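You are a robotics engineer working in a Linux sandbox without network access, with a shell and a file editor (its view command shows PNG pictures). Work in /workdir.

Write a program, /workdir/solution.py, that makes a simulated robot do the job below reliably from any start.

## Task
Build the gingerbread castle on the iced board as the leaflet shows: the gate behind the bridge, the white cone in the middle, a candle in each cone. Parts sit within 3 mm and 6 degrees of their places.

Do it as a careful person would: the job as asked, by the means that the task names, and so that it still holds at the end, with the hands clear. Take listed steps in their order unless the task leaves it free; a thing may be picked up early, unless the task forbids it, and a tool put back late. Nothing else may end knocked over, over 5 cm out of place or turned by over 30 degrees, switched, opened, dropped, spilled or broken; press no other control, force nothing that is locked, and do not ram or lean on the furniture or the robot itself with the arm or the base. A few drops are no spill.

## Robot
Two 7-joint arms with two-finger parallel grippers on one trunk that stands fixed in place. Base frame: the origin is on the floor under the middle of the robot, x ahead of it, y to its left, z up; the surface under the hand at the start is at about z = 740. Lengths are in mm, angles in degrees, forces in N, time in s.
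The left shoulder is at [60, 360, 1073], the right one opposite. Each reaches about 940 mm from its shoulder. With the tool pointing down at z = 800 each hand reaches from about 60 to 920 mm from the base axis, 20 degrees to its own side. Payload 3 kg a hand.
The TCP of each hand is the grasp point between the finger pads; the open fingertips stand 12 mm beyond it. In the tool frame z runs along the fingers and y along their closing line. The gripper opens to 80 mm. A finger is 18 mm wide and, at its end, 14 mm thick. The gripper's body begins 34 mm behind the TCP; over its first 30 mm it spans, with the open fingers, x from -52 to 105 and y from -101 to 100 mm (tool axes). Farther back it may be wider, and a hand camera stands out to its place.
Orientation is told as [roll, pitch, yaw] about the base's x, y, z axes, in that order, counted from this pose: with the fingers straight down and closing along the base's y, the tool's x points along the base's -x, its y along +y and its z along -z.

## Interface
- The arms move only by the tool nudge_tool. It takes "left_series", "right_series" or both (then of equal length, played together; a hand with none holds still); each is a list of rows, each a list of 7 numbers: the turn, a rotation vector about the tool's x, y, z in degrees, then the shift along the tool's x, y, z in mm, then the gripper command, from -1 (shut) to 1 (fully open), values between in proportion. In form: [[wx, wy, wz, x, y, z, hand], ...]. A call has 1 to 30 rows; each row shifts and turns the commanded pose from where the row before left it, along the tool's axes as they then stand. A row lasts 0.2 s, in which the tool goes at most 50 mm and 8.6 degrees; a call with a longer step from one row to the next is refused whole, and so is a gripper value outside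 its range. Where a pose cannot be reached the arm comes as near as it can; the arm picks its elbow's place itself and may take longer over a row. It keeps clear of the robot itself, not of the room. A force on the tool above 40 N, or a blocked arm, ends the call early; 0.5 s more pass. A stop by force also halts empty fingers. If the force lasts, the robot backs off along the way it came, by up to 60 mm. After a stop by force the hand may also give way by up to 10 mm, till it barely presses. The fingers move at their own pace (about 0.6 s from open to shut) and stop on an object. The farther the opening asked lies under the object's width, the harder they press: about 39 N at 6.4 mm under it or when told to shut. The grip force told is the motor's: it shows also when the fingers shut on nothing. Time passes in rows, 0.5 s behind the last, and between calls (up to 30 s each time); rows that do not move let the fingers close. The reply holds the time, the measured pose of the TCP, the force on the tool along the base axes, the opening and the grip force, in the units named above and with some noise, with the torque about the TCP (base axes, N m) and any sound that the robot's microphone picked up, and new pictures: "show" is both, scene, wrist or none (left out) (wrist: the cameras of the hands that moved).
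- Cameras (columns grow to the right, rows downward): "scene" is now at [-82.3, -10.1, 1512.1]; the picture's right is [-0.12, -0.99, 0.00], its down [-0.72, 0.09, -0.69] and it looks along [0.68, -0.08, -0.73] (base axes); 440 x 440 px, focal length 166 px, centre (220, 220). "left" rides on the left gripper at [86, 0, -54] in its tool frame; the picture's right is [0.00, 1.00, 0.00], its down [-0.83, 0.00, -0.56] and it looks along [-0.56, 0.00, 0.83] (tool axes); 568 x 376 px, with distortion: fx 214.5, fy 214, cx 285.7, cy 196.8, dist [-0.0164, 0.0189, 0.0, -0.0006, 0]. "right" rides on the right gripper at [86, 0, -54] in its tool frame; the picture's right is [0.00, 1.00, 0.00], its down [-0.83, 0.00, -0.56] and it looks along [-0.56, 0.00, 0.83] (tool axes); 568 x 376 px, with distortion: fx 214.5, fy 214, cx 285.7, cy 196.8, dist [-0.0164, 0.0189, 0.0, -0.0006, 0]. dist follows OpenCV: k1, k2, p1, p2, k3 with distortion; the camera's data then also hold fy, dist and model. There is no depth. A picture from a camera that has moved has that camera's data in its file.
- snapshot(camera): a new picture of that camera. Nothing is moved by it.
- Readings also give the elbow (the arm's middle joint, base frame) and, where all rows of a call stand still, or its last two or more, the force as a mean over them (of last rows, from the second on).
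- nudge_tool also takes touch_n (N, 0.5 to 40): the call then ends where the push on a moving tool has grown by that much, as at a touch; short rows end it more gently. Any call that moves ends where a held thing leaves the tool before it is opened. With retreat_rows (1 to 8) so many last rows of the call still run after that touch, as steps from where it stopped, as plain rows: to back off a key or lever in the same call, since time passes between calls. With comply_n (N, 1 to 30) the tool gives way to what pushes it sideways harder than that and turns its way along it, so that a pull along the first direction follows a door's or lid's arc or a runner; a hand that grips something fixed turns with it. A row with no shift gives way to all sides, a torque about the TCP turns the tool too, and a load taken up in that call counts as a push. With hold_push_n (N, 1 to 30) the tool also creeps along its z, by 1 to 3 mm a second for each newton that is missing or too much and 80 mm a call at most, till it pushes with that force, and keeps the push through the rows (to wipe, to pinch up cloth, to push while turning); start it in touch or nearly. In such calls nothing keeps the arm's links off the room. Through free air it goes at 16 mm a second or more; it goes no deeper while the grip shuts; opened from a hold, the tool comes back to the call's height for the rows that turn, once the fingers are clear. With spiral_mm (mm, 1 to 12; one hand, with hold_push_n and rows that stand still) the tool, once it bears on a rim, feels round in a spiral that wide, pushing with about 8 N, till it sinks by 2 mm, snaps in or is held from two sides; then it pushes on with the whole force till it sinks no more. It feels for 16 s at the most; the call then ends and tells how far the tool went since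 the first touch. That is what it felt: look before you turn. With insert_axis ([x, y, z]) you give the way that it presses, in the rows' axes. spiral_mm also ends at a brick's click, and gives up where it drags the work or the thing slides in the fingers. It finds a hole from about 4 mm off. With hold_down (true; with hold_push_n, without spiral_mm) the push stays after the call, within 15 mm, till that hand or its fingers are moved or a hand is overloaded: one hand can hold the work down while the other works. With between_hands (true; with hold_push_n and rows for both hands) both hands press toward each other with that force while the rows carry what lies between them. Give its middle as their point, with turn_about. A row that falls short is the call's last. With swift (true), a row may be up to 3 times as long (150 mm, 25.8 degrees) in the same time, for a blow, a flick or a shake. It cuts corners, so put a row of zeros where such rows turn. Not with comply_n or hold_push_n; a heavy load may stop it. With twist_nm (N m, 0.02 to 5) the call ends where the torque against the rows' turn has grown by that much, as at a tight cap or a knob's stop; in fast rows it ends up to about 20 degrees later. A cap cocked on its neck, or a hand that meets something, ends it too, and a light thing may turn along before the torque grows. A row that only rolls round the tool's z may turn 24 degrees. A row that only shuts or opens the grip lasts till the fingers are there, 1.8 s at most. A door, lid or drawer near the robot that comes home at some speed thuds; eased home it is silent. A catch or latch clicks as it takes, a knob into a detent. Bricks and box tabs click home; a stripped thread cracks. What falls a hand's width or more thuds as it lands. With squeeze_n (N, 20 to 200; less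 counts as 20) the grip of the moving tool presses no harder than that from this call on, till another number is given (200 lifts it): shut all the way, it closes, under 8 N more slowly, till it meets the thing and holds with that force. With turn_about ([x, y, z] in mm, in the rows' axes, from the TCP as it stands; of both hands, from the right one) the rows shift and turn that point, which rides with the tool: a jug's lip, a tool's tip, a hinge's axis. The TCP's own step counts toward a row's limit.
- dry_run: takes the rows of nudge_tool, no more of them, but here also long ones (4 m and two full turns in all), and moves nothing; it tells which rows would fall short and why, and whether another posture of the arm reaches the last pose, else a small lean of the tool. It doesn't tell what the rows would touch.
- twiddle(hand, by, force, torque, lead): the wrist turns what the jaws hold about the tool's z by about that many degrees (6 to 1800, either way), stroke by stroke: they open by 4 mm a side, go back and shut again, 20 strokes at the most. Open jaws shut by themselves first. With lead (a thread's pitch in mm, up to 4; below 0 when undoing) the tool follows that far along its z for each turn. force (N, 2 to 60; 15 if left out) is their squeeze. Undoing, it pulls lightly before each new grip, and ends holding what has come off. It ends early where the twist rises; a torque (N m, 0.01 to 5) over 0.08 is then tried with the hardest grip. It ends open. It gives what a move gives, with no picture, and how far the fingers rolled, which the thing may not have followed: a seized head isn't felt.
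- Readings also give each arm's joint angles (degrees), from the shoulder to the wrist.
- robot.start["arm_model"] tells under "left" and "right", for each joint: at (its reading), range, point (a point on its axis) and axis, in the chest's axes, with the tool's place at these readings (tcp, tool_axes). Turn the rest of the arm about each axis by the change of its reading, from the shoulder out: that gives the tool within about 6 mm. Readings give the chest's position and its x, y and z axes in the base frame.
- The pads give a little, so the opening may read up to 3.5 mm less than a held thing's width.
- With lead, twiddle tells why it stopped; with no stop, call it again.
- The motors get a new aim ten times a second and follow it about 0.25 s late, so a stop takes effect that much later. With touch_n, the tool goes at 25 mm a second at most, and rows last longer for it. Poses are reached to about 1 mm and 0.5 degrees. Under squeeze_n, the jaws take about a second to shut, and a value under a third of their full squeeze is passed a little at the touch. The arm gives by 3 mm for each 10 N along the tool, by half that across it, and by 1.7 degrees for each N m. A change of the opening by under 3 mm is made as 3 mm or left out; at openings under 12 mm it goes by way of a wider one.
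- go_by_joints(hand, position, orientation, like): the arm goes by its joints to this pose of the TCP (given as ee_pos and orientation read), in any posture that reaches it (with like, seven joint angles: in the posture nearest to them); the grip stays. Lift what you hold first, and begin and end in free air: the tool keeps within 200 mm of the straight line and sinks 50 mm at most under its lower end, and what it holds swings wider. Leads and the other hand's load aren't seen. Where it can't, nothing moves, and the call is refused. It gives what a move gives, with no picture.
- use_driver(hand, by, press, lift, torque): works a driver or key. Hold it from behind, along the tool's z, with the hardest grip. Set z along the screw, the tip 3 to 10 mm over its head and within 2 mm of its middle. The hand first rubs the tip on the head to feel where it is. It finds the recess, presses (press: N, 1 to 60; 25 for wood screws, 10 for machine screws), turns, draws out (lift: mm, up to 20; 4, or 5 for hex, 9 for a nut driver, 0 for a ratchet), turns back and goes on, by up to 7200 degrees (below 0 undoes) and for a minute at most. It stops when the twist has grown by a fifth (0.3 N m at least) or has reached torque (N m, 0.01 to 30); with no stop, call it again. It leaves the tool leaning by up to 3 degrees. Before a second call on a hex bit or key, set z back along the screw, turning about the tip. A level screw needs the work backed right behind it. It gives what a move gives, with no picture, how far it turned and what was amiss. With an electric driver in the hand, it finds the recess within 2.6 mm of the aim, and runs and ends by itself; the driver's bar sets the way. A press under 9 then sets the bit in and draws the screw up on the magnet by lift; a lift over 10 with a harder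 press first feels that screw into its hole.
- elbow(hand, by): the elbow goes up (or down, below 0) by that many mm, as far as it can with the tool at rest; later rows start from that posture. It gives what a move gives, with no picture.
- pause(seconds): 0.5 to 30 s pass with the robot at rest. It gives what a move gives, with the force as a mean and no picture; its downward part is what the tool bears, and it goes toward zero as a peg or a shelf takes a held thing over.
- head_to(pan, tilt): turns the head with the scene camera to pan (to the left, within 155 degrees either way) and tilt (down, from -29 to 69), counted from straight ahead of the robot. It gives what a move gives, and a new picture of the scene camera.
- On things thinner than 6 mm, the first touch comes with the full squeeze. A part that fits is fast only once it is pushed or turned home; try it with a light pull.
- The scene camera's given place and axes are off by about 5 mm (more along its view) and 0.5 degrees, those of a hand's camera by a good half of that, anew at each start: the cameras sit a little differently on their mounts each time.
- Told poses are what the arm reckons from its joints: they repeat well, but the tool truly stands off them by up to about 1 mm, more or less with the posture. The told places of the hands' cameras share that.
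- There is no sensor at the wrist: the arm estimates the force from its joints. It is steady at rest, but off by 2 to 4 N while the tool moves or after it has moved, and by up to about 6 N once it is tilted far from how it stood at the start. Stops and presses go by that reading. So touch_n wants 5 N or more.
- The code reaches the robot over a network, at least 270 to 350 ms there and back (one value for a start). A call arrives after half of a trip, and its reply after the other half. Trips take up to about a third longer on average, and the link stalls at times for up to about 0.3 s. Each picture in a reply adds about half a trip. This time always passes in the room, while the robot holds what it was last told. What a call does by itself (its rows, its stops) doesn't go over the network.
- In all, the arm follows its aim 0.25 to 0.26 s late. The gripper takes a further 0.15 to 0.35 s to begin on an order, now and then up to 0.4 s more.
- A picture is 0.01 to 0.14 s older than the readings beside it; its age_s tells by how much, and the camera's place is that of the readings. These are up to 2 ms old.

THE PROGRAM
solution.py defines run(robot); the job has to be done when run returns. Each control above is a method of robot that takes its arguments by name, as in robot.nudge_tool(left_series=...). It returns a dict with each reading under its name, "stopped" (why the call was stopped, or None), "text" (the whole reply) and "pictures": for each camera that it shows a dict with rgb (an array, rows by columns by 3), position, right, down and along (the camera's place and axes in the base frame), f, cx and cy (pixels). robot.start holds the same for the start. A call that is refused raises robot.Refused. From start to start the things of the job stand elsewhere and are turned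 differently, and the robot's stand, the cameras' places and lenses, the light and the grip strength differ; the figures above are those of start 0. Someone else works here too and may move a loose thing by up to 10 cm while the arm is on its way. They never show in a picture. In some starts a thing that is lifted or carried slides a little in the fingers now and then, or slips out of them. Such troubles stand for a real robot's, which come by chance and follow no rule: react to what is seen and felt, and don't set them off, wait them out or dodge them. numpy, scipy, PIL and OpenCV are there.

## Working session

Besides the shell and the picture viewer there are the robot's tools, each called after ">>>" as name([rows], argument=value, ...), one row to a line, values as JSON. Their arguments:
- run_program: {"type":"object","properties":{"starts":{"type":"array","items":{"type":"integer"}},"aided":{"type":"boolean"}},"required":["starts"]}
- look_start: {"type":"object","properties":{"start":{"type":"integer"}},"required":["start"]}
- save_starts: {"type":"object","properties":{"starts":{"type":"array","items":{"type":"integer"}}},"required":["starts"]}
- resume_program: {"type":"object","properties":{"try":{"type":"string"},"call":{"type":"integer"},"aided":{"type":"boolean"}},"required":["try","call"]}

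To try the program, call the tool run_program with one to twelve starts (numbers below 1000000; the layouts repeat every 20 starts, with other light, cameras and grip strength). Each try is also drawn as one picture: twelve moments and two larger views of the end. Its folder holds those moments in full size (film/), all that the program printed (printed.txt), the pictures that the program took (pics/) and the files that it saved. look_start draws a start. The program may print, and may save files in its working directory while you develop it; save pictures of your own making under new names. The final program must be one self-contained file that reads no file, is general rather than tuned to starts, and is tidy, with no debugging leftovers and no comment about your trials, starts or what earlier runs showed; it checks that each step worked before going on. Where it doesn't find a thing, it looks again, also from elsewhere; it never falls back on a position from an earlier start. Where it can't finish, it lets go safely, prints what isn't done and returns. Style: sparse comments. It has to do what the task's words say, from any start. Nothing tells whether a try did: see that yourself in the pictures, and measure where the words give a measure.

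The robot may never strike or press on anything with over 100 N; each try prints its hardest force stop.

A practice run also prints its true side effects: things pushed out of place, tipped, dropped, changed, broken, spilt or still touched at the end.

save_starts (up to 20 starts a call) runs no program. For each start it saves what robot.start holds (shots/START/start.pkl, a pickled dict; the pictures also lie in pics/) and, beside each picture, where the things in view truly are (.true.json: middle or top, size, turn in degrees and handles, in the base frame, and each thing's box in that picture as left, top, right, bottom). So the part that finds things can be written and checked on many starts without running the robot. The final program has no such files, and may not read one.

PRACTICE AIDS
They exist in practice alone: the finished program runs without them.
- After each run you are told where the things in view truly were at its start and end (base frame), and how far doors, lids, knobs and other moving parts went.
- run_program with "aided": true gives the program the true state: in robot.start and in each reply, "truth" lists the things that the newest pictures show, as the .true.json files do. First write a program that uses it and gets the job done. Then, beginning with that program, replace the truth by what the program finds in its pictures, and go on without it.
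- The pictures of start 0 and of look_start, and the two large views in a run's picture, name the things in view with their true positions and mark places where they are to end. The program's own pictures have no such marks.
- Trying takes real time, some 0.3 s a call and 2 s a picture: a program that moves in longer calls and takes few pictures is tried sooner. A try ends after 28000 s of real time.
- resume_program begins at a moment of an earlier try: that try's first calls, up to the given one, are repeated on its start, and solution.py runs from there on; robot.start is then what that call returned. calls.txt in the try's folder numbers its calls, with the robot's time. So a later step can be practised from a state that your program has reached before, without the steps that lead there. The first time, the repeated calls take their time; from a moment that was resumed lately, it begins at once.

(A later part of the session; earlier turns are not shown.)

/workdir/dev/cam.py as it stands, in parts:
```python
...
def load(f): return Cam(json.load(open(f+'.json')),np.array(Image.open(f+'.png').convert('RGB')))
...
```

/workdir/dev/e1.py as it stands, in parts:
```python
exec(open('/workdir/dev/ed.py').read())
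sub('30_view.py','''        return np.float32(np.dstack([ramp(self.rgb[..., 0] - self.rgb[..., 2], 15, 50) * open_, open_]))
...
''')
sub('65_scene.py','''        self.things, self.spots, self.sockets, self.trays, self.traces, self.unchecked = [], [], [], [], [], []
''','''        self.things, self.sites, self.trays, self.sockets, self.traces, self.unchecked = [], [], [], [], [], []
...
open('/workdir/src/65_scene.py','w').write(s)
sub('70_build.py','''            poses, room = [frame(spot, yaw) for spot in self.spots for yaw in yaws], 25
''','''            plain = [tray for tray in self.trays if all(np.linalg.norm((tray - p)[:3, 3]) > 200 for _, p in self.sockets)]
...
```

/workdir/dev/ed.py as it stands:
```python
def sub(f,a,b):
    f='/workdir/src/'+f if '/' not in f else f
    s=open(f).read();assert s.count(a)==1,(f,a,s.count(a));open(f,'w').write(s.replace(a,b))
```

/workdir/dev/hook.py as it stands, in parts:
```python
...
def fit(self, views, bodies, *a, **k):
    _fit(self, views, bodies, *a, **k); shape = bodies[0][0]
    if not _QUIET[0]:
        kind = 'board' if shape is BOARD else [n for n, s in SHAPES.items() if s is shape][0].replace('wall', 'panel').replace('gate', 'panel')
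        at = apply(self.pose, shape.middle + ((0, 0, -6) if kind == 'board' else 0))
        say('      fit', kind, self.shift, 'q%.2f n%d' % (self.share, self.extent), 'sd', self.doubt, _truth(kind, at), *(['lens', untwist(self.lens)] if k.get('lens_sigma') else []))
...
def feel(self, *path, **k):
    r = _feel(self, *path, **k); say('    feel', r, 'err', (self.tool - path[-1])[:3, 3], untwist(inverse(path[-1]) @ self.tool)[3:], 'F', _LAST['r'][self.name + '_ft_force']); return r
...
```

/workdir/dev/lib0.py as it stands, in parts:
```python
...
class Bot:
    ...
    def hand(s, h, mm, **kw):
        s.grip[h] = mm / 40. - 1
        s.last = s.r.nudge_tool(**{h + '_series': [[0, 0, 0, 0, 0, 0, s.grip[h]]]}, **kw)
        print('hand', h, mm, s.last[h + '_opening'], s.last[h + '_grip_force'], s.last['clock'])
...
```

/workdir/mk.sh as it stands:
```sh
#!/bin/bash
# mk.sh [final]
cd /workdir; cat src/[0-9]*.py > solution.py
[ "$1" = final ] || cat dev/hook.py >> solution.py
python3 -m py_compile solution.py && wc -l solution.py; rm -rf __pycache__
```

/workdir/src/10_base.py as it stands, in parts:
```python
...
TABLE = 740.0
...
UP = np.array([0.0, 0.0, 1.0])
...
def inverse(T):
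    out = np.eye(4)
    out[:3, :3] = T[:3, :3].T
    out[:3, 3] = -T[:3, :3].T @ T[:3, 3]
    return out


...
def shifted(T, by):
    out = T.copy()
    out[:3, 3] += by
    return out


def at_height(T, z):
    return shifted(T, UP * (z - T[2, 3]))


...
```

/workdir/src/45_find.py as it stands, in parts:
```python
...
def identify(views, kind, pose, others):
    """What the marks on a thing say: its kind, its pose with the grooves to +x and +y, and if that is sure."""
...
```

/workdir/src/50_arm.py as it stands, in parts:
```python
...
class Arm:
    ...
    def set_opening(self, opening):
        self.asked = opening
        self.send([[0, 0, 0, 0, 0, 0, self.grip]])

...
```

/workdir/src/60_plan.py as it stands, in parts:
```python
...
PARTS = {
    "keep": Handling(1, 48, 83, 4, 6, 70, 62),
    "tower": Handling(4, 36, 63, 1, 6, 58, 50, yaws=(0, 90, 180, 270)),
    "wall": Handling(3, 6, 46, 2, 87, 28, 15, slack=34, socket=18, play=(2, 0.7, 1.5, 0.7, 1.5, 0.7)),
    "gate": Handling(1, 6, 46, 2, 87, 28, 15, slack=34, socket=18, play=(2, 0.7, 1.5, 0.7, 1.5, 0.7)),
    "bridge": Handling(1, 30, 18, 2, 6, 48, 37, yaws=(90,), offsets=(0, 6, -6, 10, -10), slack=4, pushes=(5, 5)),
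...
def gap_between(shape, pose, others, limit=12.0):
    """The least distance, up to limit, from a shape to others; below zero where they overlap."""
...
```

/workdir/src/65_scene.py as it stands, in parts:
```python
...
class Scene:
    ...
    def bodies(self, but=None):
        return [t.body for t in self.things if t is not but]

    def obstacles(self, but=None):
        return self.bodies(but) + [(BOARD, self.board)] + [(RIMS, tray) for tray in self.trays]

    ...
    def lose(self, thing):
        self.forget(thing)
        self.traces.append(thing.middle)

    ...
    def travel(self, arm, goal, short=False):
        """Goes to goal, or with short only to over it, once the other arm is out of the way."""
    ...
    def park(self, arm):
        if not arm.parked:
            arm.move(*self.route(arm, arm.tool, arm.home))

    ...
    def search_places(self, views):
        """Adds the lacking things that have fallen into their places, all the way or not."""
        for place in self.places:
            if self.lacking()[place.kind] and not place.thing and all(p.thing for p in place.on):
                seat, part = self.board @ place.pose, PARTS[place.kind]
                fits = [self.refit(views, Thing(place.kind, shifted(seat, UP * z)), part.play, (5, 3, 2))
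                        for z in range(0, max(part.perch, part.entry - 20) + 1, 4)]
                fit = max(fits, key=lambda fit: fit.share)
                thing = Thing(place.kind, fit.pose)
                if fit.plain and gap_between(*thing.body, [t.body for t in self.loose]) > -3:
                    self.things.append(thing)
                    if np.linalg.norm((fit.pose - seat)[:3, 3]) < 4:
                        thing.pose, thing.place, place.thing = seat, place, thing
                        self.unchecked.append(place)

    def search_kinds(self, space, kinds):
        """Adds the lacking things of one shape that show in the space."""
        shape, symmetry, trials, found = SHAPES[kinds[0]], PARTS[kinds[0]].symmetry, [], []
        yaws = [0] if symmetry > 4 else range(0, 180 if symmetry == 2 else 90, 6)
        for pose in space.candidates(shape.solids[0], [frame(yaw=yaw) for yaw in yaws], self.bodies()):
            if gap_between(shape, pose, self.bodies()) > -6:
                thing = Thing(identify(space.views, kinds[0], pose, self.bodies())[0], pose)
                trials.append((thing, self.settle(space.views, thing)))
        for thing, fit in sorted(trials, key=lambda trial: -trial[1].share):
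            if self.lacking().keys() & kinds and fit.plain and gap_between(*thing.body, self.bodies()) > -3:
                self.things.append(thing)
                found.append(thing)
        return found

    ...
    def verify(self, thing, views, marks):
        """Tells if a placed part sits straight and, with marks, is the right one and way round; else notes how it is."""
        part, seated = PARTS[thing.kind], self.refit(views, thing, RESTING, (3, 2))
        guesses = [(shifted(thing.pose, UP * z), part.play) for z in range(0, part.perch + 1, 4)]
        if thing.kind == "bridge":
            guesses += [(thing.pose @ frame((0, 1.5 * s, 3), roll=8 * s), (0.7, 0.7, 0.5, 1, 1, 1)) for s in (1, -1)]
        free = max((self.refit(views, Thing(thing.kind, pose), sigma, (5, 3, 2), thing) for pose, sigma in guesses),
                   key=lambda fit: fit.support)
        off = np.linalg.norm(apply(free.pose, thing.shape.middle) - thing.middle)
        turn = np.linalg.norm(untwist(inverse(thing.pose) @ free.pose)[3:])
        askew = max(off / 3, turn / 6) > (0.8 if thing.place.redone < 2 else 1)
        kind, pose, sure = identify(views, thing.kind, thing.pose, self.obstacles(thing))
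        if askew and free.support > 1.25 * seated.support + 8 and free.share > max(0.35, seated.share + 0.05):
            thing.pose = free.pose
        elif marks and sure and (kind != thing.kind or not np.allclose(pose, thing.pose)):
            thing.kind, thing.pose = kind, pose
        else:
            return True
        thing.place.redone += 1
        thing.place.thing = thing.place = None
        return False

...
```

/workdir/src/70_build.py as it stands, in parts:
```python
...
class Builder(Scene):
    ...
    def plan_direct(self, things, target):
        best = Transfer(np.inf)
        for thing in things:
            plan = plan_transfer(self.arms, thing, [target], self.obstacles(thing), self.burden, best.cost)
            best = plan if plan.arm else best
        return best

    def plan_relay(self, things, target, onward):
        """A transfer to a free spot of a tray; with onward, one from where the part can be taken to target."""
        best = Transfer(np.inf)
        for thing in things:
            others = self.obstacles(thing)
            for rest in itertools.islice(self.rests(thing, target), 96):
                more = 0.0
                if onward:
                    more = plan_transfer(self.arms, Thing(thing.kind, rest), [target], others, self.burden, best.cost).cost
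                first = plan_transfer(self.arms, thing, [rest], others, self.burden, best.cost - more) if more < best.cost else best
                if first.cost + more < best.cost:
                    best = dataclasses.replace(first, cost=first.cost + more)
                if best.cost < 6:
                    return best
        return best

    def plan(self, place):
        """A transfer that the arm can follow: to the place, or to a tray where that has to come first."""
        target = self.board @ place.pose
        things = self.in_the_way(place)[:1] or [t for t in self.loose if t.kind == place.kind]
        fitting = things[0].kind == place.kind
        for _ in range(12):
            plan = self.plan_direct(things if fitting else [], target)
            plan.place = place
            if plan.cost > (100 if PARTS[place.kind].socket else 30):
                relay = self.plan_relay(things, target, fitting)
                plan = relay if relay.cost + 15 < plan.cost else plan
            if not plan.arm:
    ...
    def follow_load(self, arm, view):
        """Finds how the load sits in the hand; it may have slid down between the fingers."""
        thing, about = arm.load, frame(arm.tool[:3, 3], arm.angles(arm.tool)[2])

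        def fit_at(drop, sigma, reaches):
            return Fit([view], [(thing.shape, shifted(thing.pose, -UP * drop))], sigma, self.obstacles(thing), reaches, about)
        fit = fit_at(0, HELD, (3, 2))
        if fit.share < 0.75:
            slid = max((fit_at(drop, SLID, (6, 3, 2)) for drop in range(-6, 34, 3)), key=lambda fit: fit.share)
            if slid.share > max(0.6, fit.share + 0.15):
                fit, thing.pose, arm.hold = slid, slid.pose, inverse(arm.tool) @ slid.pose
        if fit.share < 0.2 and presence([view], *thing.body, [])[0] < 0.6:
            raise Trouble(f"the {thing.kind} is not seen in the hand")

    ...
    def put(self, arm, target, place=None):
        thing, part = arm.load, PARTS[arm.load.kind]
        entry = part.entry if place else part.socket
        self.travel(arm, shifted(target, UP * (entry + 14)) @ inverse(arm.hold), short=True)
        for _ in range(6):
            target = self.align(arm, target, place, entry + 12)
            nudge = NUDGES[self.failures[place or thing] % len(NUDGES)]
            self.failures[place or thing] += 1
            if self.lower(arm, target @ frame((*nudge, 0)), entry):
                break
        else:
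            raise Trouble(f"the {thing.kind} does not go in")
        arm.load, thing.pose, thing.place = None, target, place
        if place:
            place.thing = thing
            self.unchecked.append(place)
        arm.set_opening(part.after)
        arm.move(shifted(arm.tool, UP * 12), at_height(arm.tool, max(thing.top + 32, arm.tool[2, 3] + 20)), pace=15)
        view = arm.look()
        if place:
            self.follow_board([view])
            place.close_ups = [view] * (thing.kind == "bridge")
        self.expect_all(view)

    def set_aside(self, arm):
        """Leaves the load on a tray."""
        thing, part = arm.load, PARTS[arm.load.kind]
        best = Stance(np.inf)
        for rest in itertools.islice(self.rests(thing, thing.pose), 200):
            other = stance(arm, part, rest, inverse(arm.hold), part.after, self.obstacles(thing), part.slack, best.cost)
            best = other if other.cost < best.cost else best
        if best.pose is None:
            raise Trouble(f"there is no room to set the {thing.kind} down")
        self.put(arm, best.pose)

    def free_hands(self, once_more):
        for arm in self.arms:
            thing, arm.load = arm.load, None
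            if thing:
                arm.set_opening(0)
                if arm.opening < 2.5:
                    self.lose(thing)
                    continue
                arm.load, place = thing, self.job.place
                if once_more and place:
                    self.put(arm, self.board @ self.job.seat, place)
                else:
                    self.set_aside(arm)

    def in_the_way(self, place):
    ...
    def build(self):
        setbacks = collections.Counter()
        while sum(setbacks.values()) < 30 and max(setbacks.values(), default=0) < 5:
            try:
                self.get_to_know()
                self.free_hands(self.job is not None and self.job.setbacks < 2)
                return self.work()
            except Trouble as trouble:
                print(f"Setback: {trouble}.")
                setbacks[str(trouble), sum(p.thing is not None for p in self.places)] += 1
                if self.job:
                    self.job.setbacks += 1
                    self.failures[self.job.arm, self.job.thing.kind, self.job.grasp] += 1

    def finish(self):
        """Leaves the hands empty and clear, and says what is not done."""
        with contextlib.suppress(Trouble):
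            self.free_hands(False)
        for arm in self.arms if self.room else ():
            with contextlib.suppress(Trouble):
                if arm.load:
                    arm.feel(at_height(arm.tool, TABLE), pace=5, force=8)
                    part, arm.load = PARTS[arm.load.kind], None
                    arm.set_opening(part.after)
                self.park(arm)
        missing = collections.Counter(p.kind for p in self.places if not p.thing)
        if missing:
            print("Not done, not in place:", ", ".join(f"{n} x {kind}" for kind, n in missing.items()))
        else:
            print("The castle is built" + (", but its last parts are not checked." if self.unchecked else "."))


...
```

```bash
cd /workdir && cat > dev/e.py <<'EOF'
exec(open('/workdir/dev/ed.py').read())
sub('65_scene.py','[t.body for t in self.loose]) > -3:','[t.body for t in self.loose]) > -2:')
sub('65_scene.py','gap_between(*thing.body, self.bodies()) > -3:','gap_between(*thing.body, self.bodies()) > -2:')
sub('65_scene.py','''        kind, pose, sure = identify(views, thing.kind, thing.pose, self.obstacles(thing))
        if askew''','''        kind, pose, sure = identify(views, thing.kind, thing.pose, self.obstacles(thing))
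        sure &= kind not in ("wall", "gate")  # in the castle their faces show only at a graze
        if askew''')
sub('70_build.py','if slid.share > max(0.6, fit.share + 0.15):','if slid.share > max(0.4 + fit.share / 2, fit.share + 0.15):')
sub('70_build.py','''        self.travel(arm, shifted(target, UP * (entry + 14)) @ inverse(arm.hold), short=True)
        for _ in range(6):
            target = self.align''','''        for attempt in range(6):
            if attempt % 2 == 0:
                self.travel(arm, shifted(target, UP * (entry + 14)) @ inverse(arm.hold), short=True)
            target = self.align''')
sub('70_build.py','''    def set_aside(self, arm):
        """Leaves the load on a tray."""
        thing''','''    def aside(self, arm):
        """The stance in which the load can be left on a tray."""
        thing''')
sub('70_build.py','''        self.put(arm, best.pose)

    def free_hands(self, once_more):
        for arm in self.arms:
            thing, arm.load = arm.load, None
            if thing:
                arm.set_opening(0)
                if arm.opening < 2.5:
                    self.lose(thing)
                    continue
                arm.load, place = thing, self.job.place
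                if once_more and place:
                    self.put(arm, self.board @ self.job.seat, place)
                else:
                    self.set_aside(arm)
''','''        return best

    def let_go(self, arm):
        """Lowers the load by feel alone, over a free spot if there is one, and opens the hand."""
        thing = arm.load
        with contextlib.suppress(Trouble):
            self.travel(arm, self.aside(arm).tool, short=True)
        arm.feel(at_height(arm.tool, TABLE), pace=5, force=8)
        arm.load = None
        self.lose(thing)
        arm.set_opening(PARTS[thing.kind].after)

    def free_hands(self, setbacks):
        """Deals with a load left in a hand; the more setbacks it has had, the less is asked."""
        for arm in self.arms:
            thing, arm.load = arm.load, None
            if thing:
                arm.set_opening(0)
                if arm.opening < 2.5:
                    self.lose(thing)
                    continue
                arm.load, place = thing, self.job.place
                if setbacks < 2 and place:
                    self.put(arm, self.board @ self.job.seat, place)
                elif setbacks < 4:
                    self.put(arm, self.aside(arm).pose)
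                else:
                    self.let_go(arm)
''')
sub('70_build.py','self.free_hands(self.job is not None and self.job.setbacks < 2)','self.free_hands(self.job.setbacks if self.job else 0)')
sub('70_build.py','''        with contextlib.suppress(Trouble):
            self.free_hands(False)
        for arm in self.arms if self.room else ():
            with contextlib.suppress(Trouble):
                if arm.load:
                    arm.feel(at_height(arm.tool, TABLE), pace=5, force=8)
                    part, arm.load = PARTS[arm.load.kind], None
                    arm.set_opening(part.after)
                self.park(arm)
''','''        for setbacks in (2, 4):
            with contextlib.suppress(Trouble):
                self.free_hands(setbacks)
        for arm in self.arms if self.room else ():
            with contextlib.suppress(Trouble):
                self.park(arm)
''')
EOF
python3 dev/e.py && ./mk.sh && python3 -c "import solution" && rm -f log.txt; grep -h -B12 -A3 "SLIP call" runs/01[356]*/log.txt | grep -E "SLIP|PLAN" | cut -c1-200; grep -c . /dev/null; grep -l "SLID" runs/01[356]*/log.txt | wc -l; grep -E "SLID|SLIP|not where" runs/01[356]*/log.txt | cut -c1-130
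```

```text
1751 solution.py
    SLIP call 227 [666.5 -89.4 926.8] [ 0.   1.7 -4.2] t=483 stopped in row 2 (right hand): the held thing left the tool; the commanded pose is now the measured one []
    SLIP call 206 [639.9 -17.9 934. ] [ 0.   0.5 10.5] t=429 stopped in row 6 (right hand): the held thing left the tool; the commanded pose is now the measured one []
PLAN 7 wall right direct cost 6.6 grasp 0 [-0.  89.5] [ 0.  84.3] short 27.6 0.3s
    SLIP call 162 [ 619.2 -359.2  881.3] [ 0.  -0.3 89.4] t=345 stopped in row 4 (right hand): the held thing left the tool; the commanded pose is now the measured one []
0
22
runs/013_start41/log.txt:    SLID pink cone [-1.   0.2  1.5 -0.3  0.2 -0. ]
runs/013_start41/log.txt:    SLID candle [ 0.8  0.   0.7  0.1 -1.3  0. ]
runs/013_start41/log.txt:    SLID candle [ 1.5  0.1  0.1  0.1 -1.6  0. ]
runs/013_start41/log.txt:    SLID candle [ 0.1  0.   1.5  0.  -0.9 -0. ]
runs/013_start42/log.txt:    SLID wall [  1.3  -0.  -18.9  -0.1  -1.1  -0.1]
runs/013_start42/log.txt:    SLIP call 227 [666.5 -89.4 926.8] [ 0.   1.7 -4.2] t=483 stopped in row 2 (right hand): the held thin
runs/013_start43/log.txt:    SLID bridge [ 0.3 -1.1 -1.7 -5.8 -0.1  0.1]
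runs/013_start43/log.txt:TROUBLE the white cone is not where it was call 364
runs/013_start43/log.txt:    SLID candle [ 1.  -0.   0.5  0.  -1.1 -0. ]
runs/013_start46/log.txt:    SLID bridge [ 0.1 -1.2 -1.  -5.  -0.   0.1]
runs/013_start46/log.txt:    SLID candle [  3.5  -0.1 -19.5  -0.1  -3.   -0. ]
runs/013_start49/log.txt:    SLID bridge [ 0.   0.9 -5.   0.1  0.  -0. ]
runs/013_start49/log.txt:    SLID bridge [-0.2  0.1  3.2 -0.6  0.  -0.1]
runs/013_start49/log.txt:TROUBLE the pink cone is not where it was call 300
runs/013_start49/log.txt:    SLID pink cone [-1.1 -0.  -2.1 -0.  -0.  -0. ]
runs/013_start49/log.txt:    SLID candle [ 0.9 -0.   1.  -0.1 -1.3 -0. ]
runs/013_start49/log.txt:    SLID candle [ 1.1 -0.   0.4 -0.1 -1.1 -0. ]
runs/013_start49/log.txt:    SLID candle [  1.6  -0.  -11.8  -0.   -1.8   0. ]
runs/013_start49/log.txt:    SLID candle [ -1.6   0.1 -13.7   0.1   1.6   0. ]
runs/013_start50/log.txt:    SLID bridge [ 0.1  1.3 -0.2  2.6  0.   0. ]
runs/013_start51/log.txt:    SLID bridge [-0.1 -0.3 -3.5 -2.   0.  -0.1]
runs/013_start51/log.txt:TROUBLE the pink cone is not where it was call 328
runs/013_start51/log.txt:    SLID white cone [-1.  -0.   1.7 -0.1 -0.3 -0. ]
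runs/013_start51/log.txt:    SLID candle [ -0.4   0.1 -21.4   0.    0.3   0. ]
runs/013_start51/log.txt:    SLID candle [  3.1   0.  -16.2  -0.   -3.   -0. ]
runs/013_start52/log.txt:    SLID candle [ 1.8  0.1 -0.1  0.1 -2.2 -0. ]
runs/013_start52/log.txt:    SLID candle [ 1.5  0.1  0.4  0.1 -2.3  0. ]
runs/013_start58/log.txt:    SLID wall [  0.9   0.1 -18.5   0.   -0.7  -0.1]
runs/013_start58/log.txt:    SLIP call 206 [639.9 -17.9 934. ] [ 0.   0.5 10.5] t=429 stopped in row 6 (right hand): the held thin
runs/015_start80/log.txt:    SLID bridge [-0.1  1.  -1.2  3.5  0.  -0.1]
runs/015_start80/log.txt:TROUBLE the board is not where it was call 258
runs/015_start80/log.txt:TROUBLE the board is not where it was call 265
runs/015_start80/log.txt:TROUBLE the pink cone is not where it was call 378
runs/015_start82/log.txt:    SLID wall [ -1.9   0.  -20.    0.    0.8  -0.1]
runs/015_start82/log.txt:    SLID wall [  0.8  -0.1 -19.6  -0.   -1.   -0.1]
runs/015_start82/log.txt:    SLID bridge [ 0.   0.7 -1.6  2.5 -0.   0. ]
runs/015_start82/log.txt:TROUBLE the board is not where it was call 258
runs/015_start82/log.txt:TROUBLE the board is not where it was call 265
runs/015_start82/log.txt:    SLID pink cone [-0.7  0.  -1.7  0.  -0.1 -0. ]
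runs/015_start84/log.txt:TROUBLE the board is not where it was call 259
runs/015_start84/log.txt:TROUBLE the board is not where it was call 266
runs/015_start84/log.txt:TROUBLE the pink cone is not where it was call 360
runs/015_start85/log.txt:TROUBLE the wall is not where it was call 199
runs/015_start85/log.txt:TROUBLE the board is not where it was call 273
runs/015_start85/log.txt:    SLID bridge [ 0.   0.6 -0.8  3.4 -0.   0.1]
runs/015_start85/log.txt:TROUBLE the board is not where it was call 280
runs/015_start85/log.txt:    SLID candle [ 0.1  0.1  1.8  0.1 -0.2  0. ]
runs/015_start87/log.txt:    SLID bridge [-0.   1.1 -1.4  3.7  0.  -0. ]
runs/015_start87/log.txt:TROUBLE the board is not where it was call 260
runs/015_start87/log.txt:TROUBLE the board is not where it was call 267
runs/015_start87/log.txt:TROUBLE the pink cone is not where it was call 382
runs/015_start88/log.txt:    SLID bridge [ 0.1  1.6 -5.   1.6 -0.   0.1]
runs/015_start88/log.txt:    SLID bridge [-0.   1.   1.3  1.2 -0.   0. ]
runs/015_start88/log.txt:TROUBLE the board is not where it was call 265
runs/015_start88/log.txt:    SLID bridge [ 0.  -1.1 -1.1 -1.1 -0.   0. ]
runs/015_start88/log.txt:    SLID bridge [-0.   1.   1.1  1.2 -0.   0. ]
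runs/015_start88/log.txt:TROUBLE the board is not where it was call 272
runs/015_start88/log.txt:    SLID pink cone [-1.7 -0.   1.2 -0.1  0.6  0. ]
runs/015_start88/log.txt:    SLID pink cone [-0.9  0.1 -2.6 -0.   0.5  0. ]
runs/015_start93/log.txt:    SLID tower [ -0.4  -1.6 -20.   -0.1   0.2  -0.1]
runs/015_start93/log.txt:TROUBLE the board is not where it was call 261
runs/015_start93/log.txt:TROUBLE the board is not where it was call 268
runs/015_start93/log.txt:    SLID bridge [-0.   1.  -1.2  4.2 -0.  -0. ]
runs/015_start93/log.txt:    SLID pink cone [-0.8 -0.1 -2.7  0.  -0.   0. ]
runs/015_start93/log.txt:    SLID candle [ -2.2  -0.  -16.4  -0.    2.2   0. ]
runs/015_start93/log.txt:    SLID candle [ 0.5  0.1  3.2  0.  -0.5 -0. ]
runs/015_start94/log.txt:    SLID bridge [-0.1  0.9 -1.   3.6  0.  -0.1]
runs/015_start94/log.txt:TROUBLE the board is not where it was call 297
runs/015_start94/log.txt:TROUBLE the board is not where it was call 304
runs/015_start96/log.txt:TROUBLE the board is not where it was call 264
runs/015_start96/log.txt:TROUBLE the board is not where it was call 271
runs/015_start96/log.txt:    SLID candle [ 0.1 -0.   2.1 -0.  -0.7 -0. ]
runs/015_start97/log.txt:TROUBLE the pink cone is not where it was call 298
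runs/016_start100/log.txt:TROUBLE the wall is not where it was call 197
runs/016_start100/log.txt:    SLID candle [ -1.5   0.1 -14.    0.    1.5   0. ]
runs/016_start102/log.txt:TROUBLE the bridge is not where it was call 249
runs/016_start102/log.txt:    SLID bridge [ 0.   0.8 -1.7  2.8  0.  -0. ]
runs/016_start105/log.txt:    SLID candle [ 0.9  0.   1.1  0.  -1.  -0. ]
runs/016_start113/log.txt:    SLID tower [  0.1  -0.4 -12.9  -0.   -0.1   0.1]
runs/016_start113/log.txt:    SLIP call 162 [ 619.2 -359.2  881.3] [ 0.  -0.3 89.4] t=345 stopped in row 4 (right hand): the held 
runs/016_start114/log.txt:    SLID tower [  0.    0.3 -21.1   0.4  -0.1   0. ]
runs/016_start119/log.txt:TROUBLE the bridge is not where it was call 252
```

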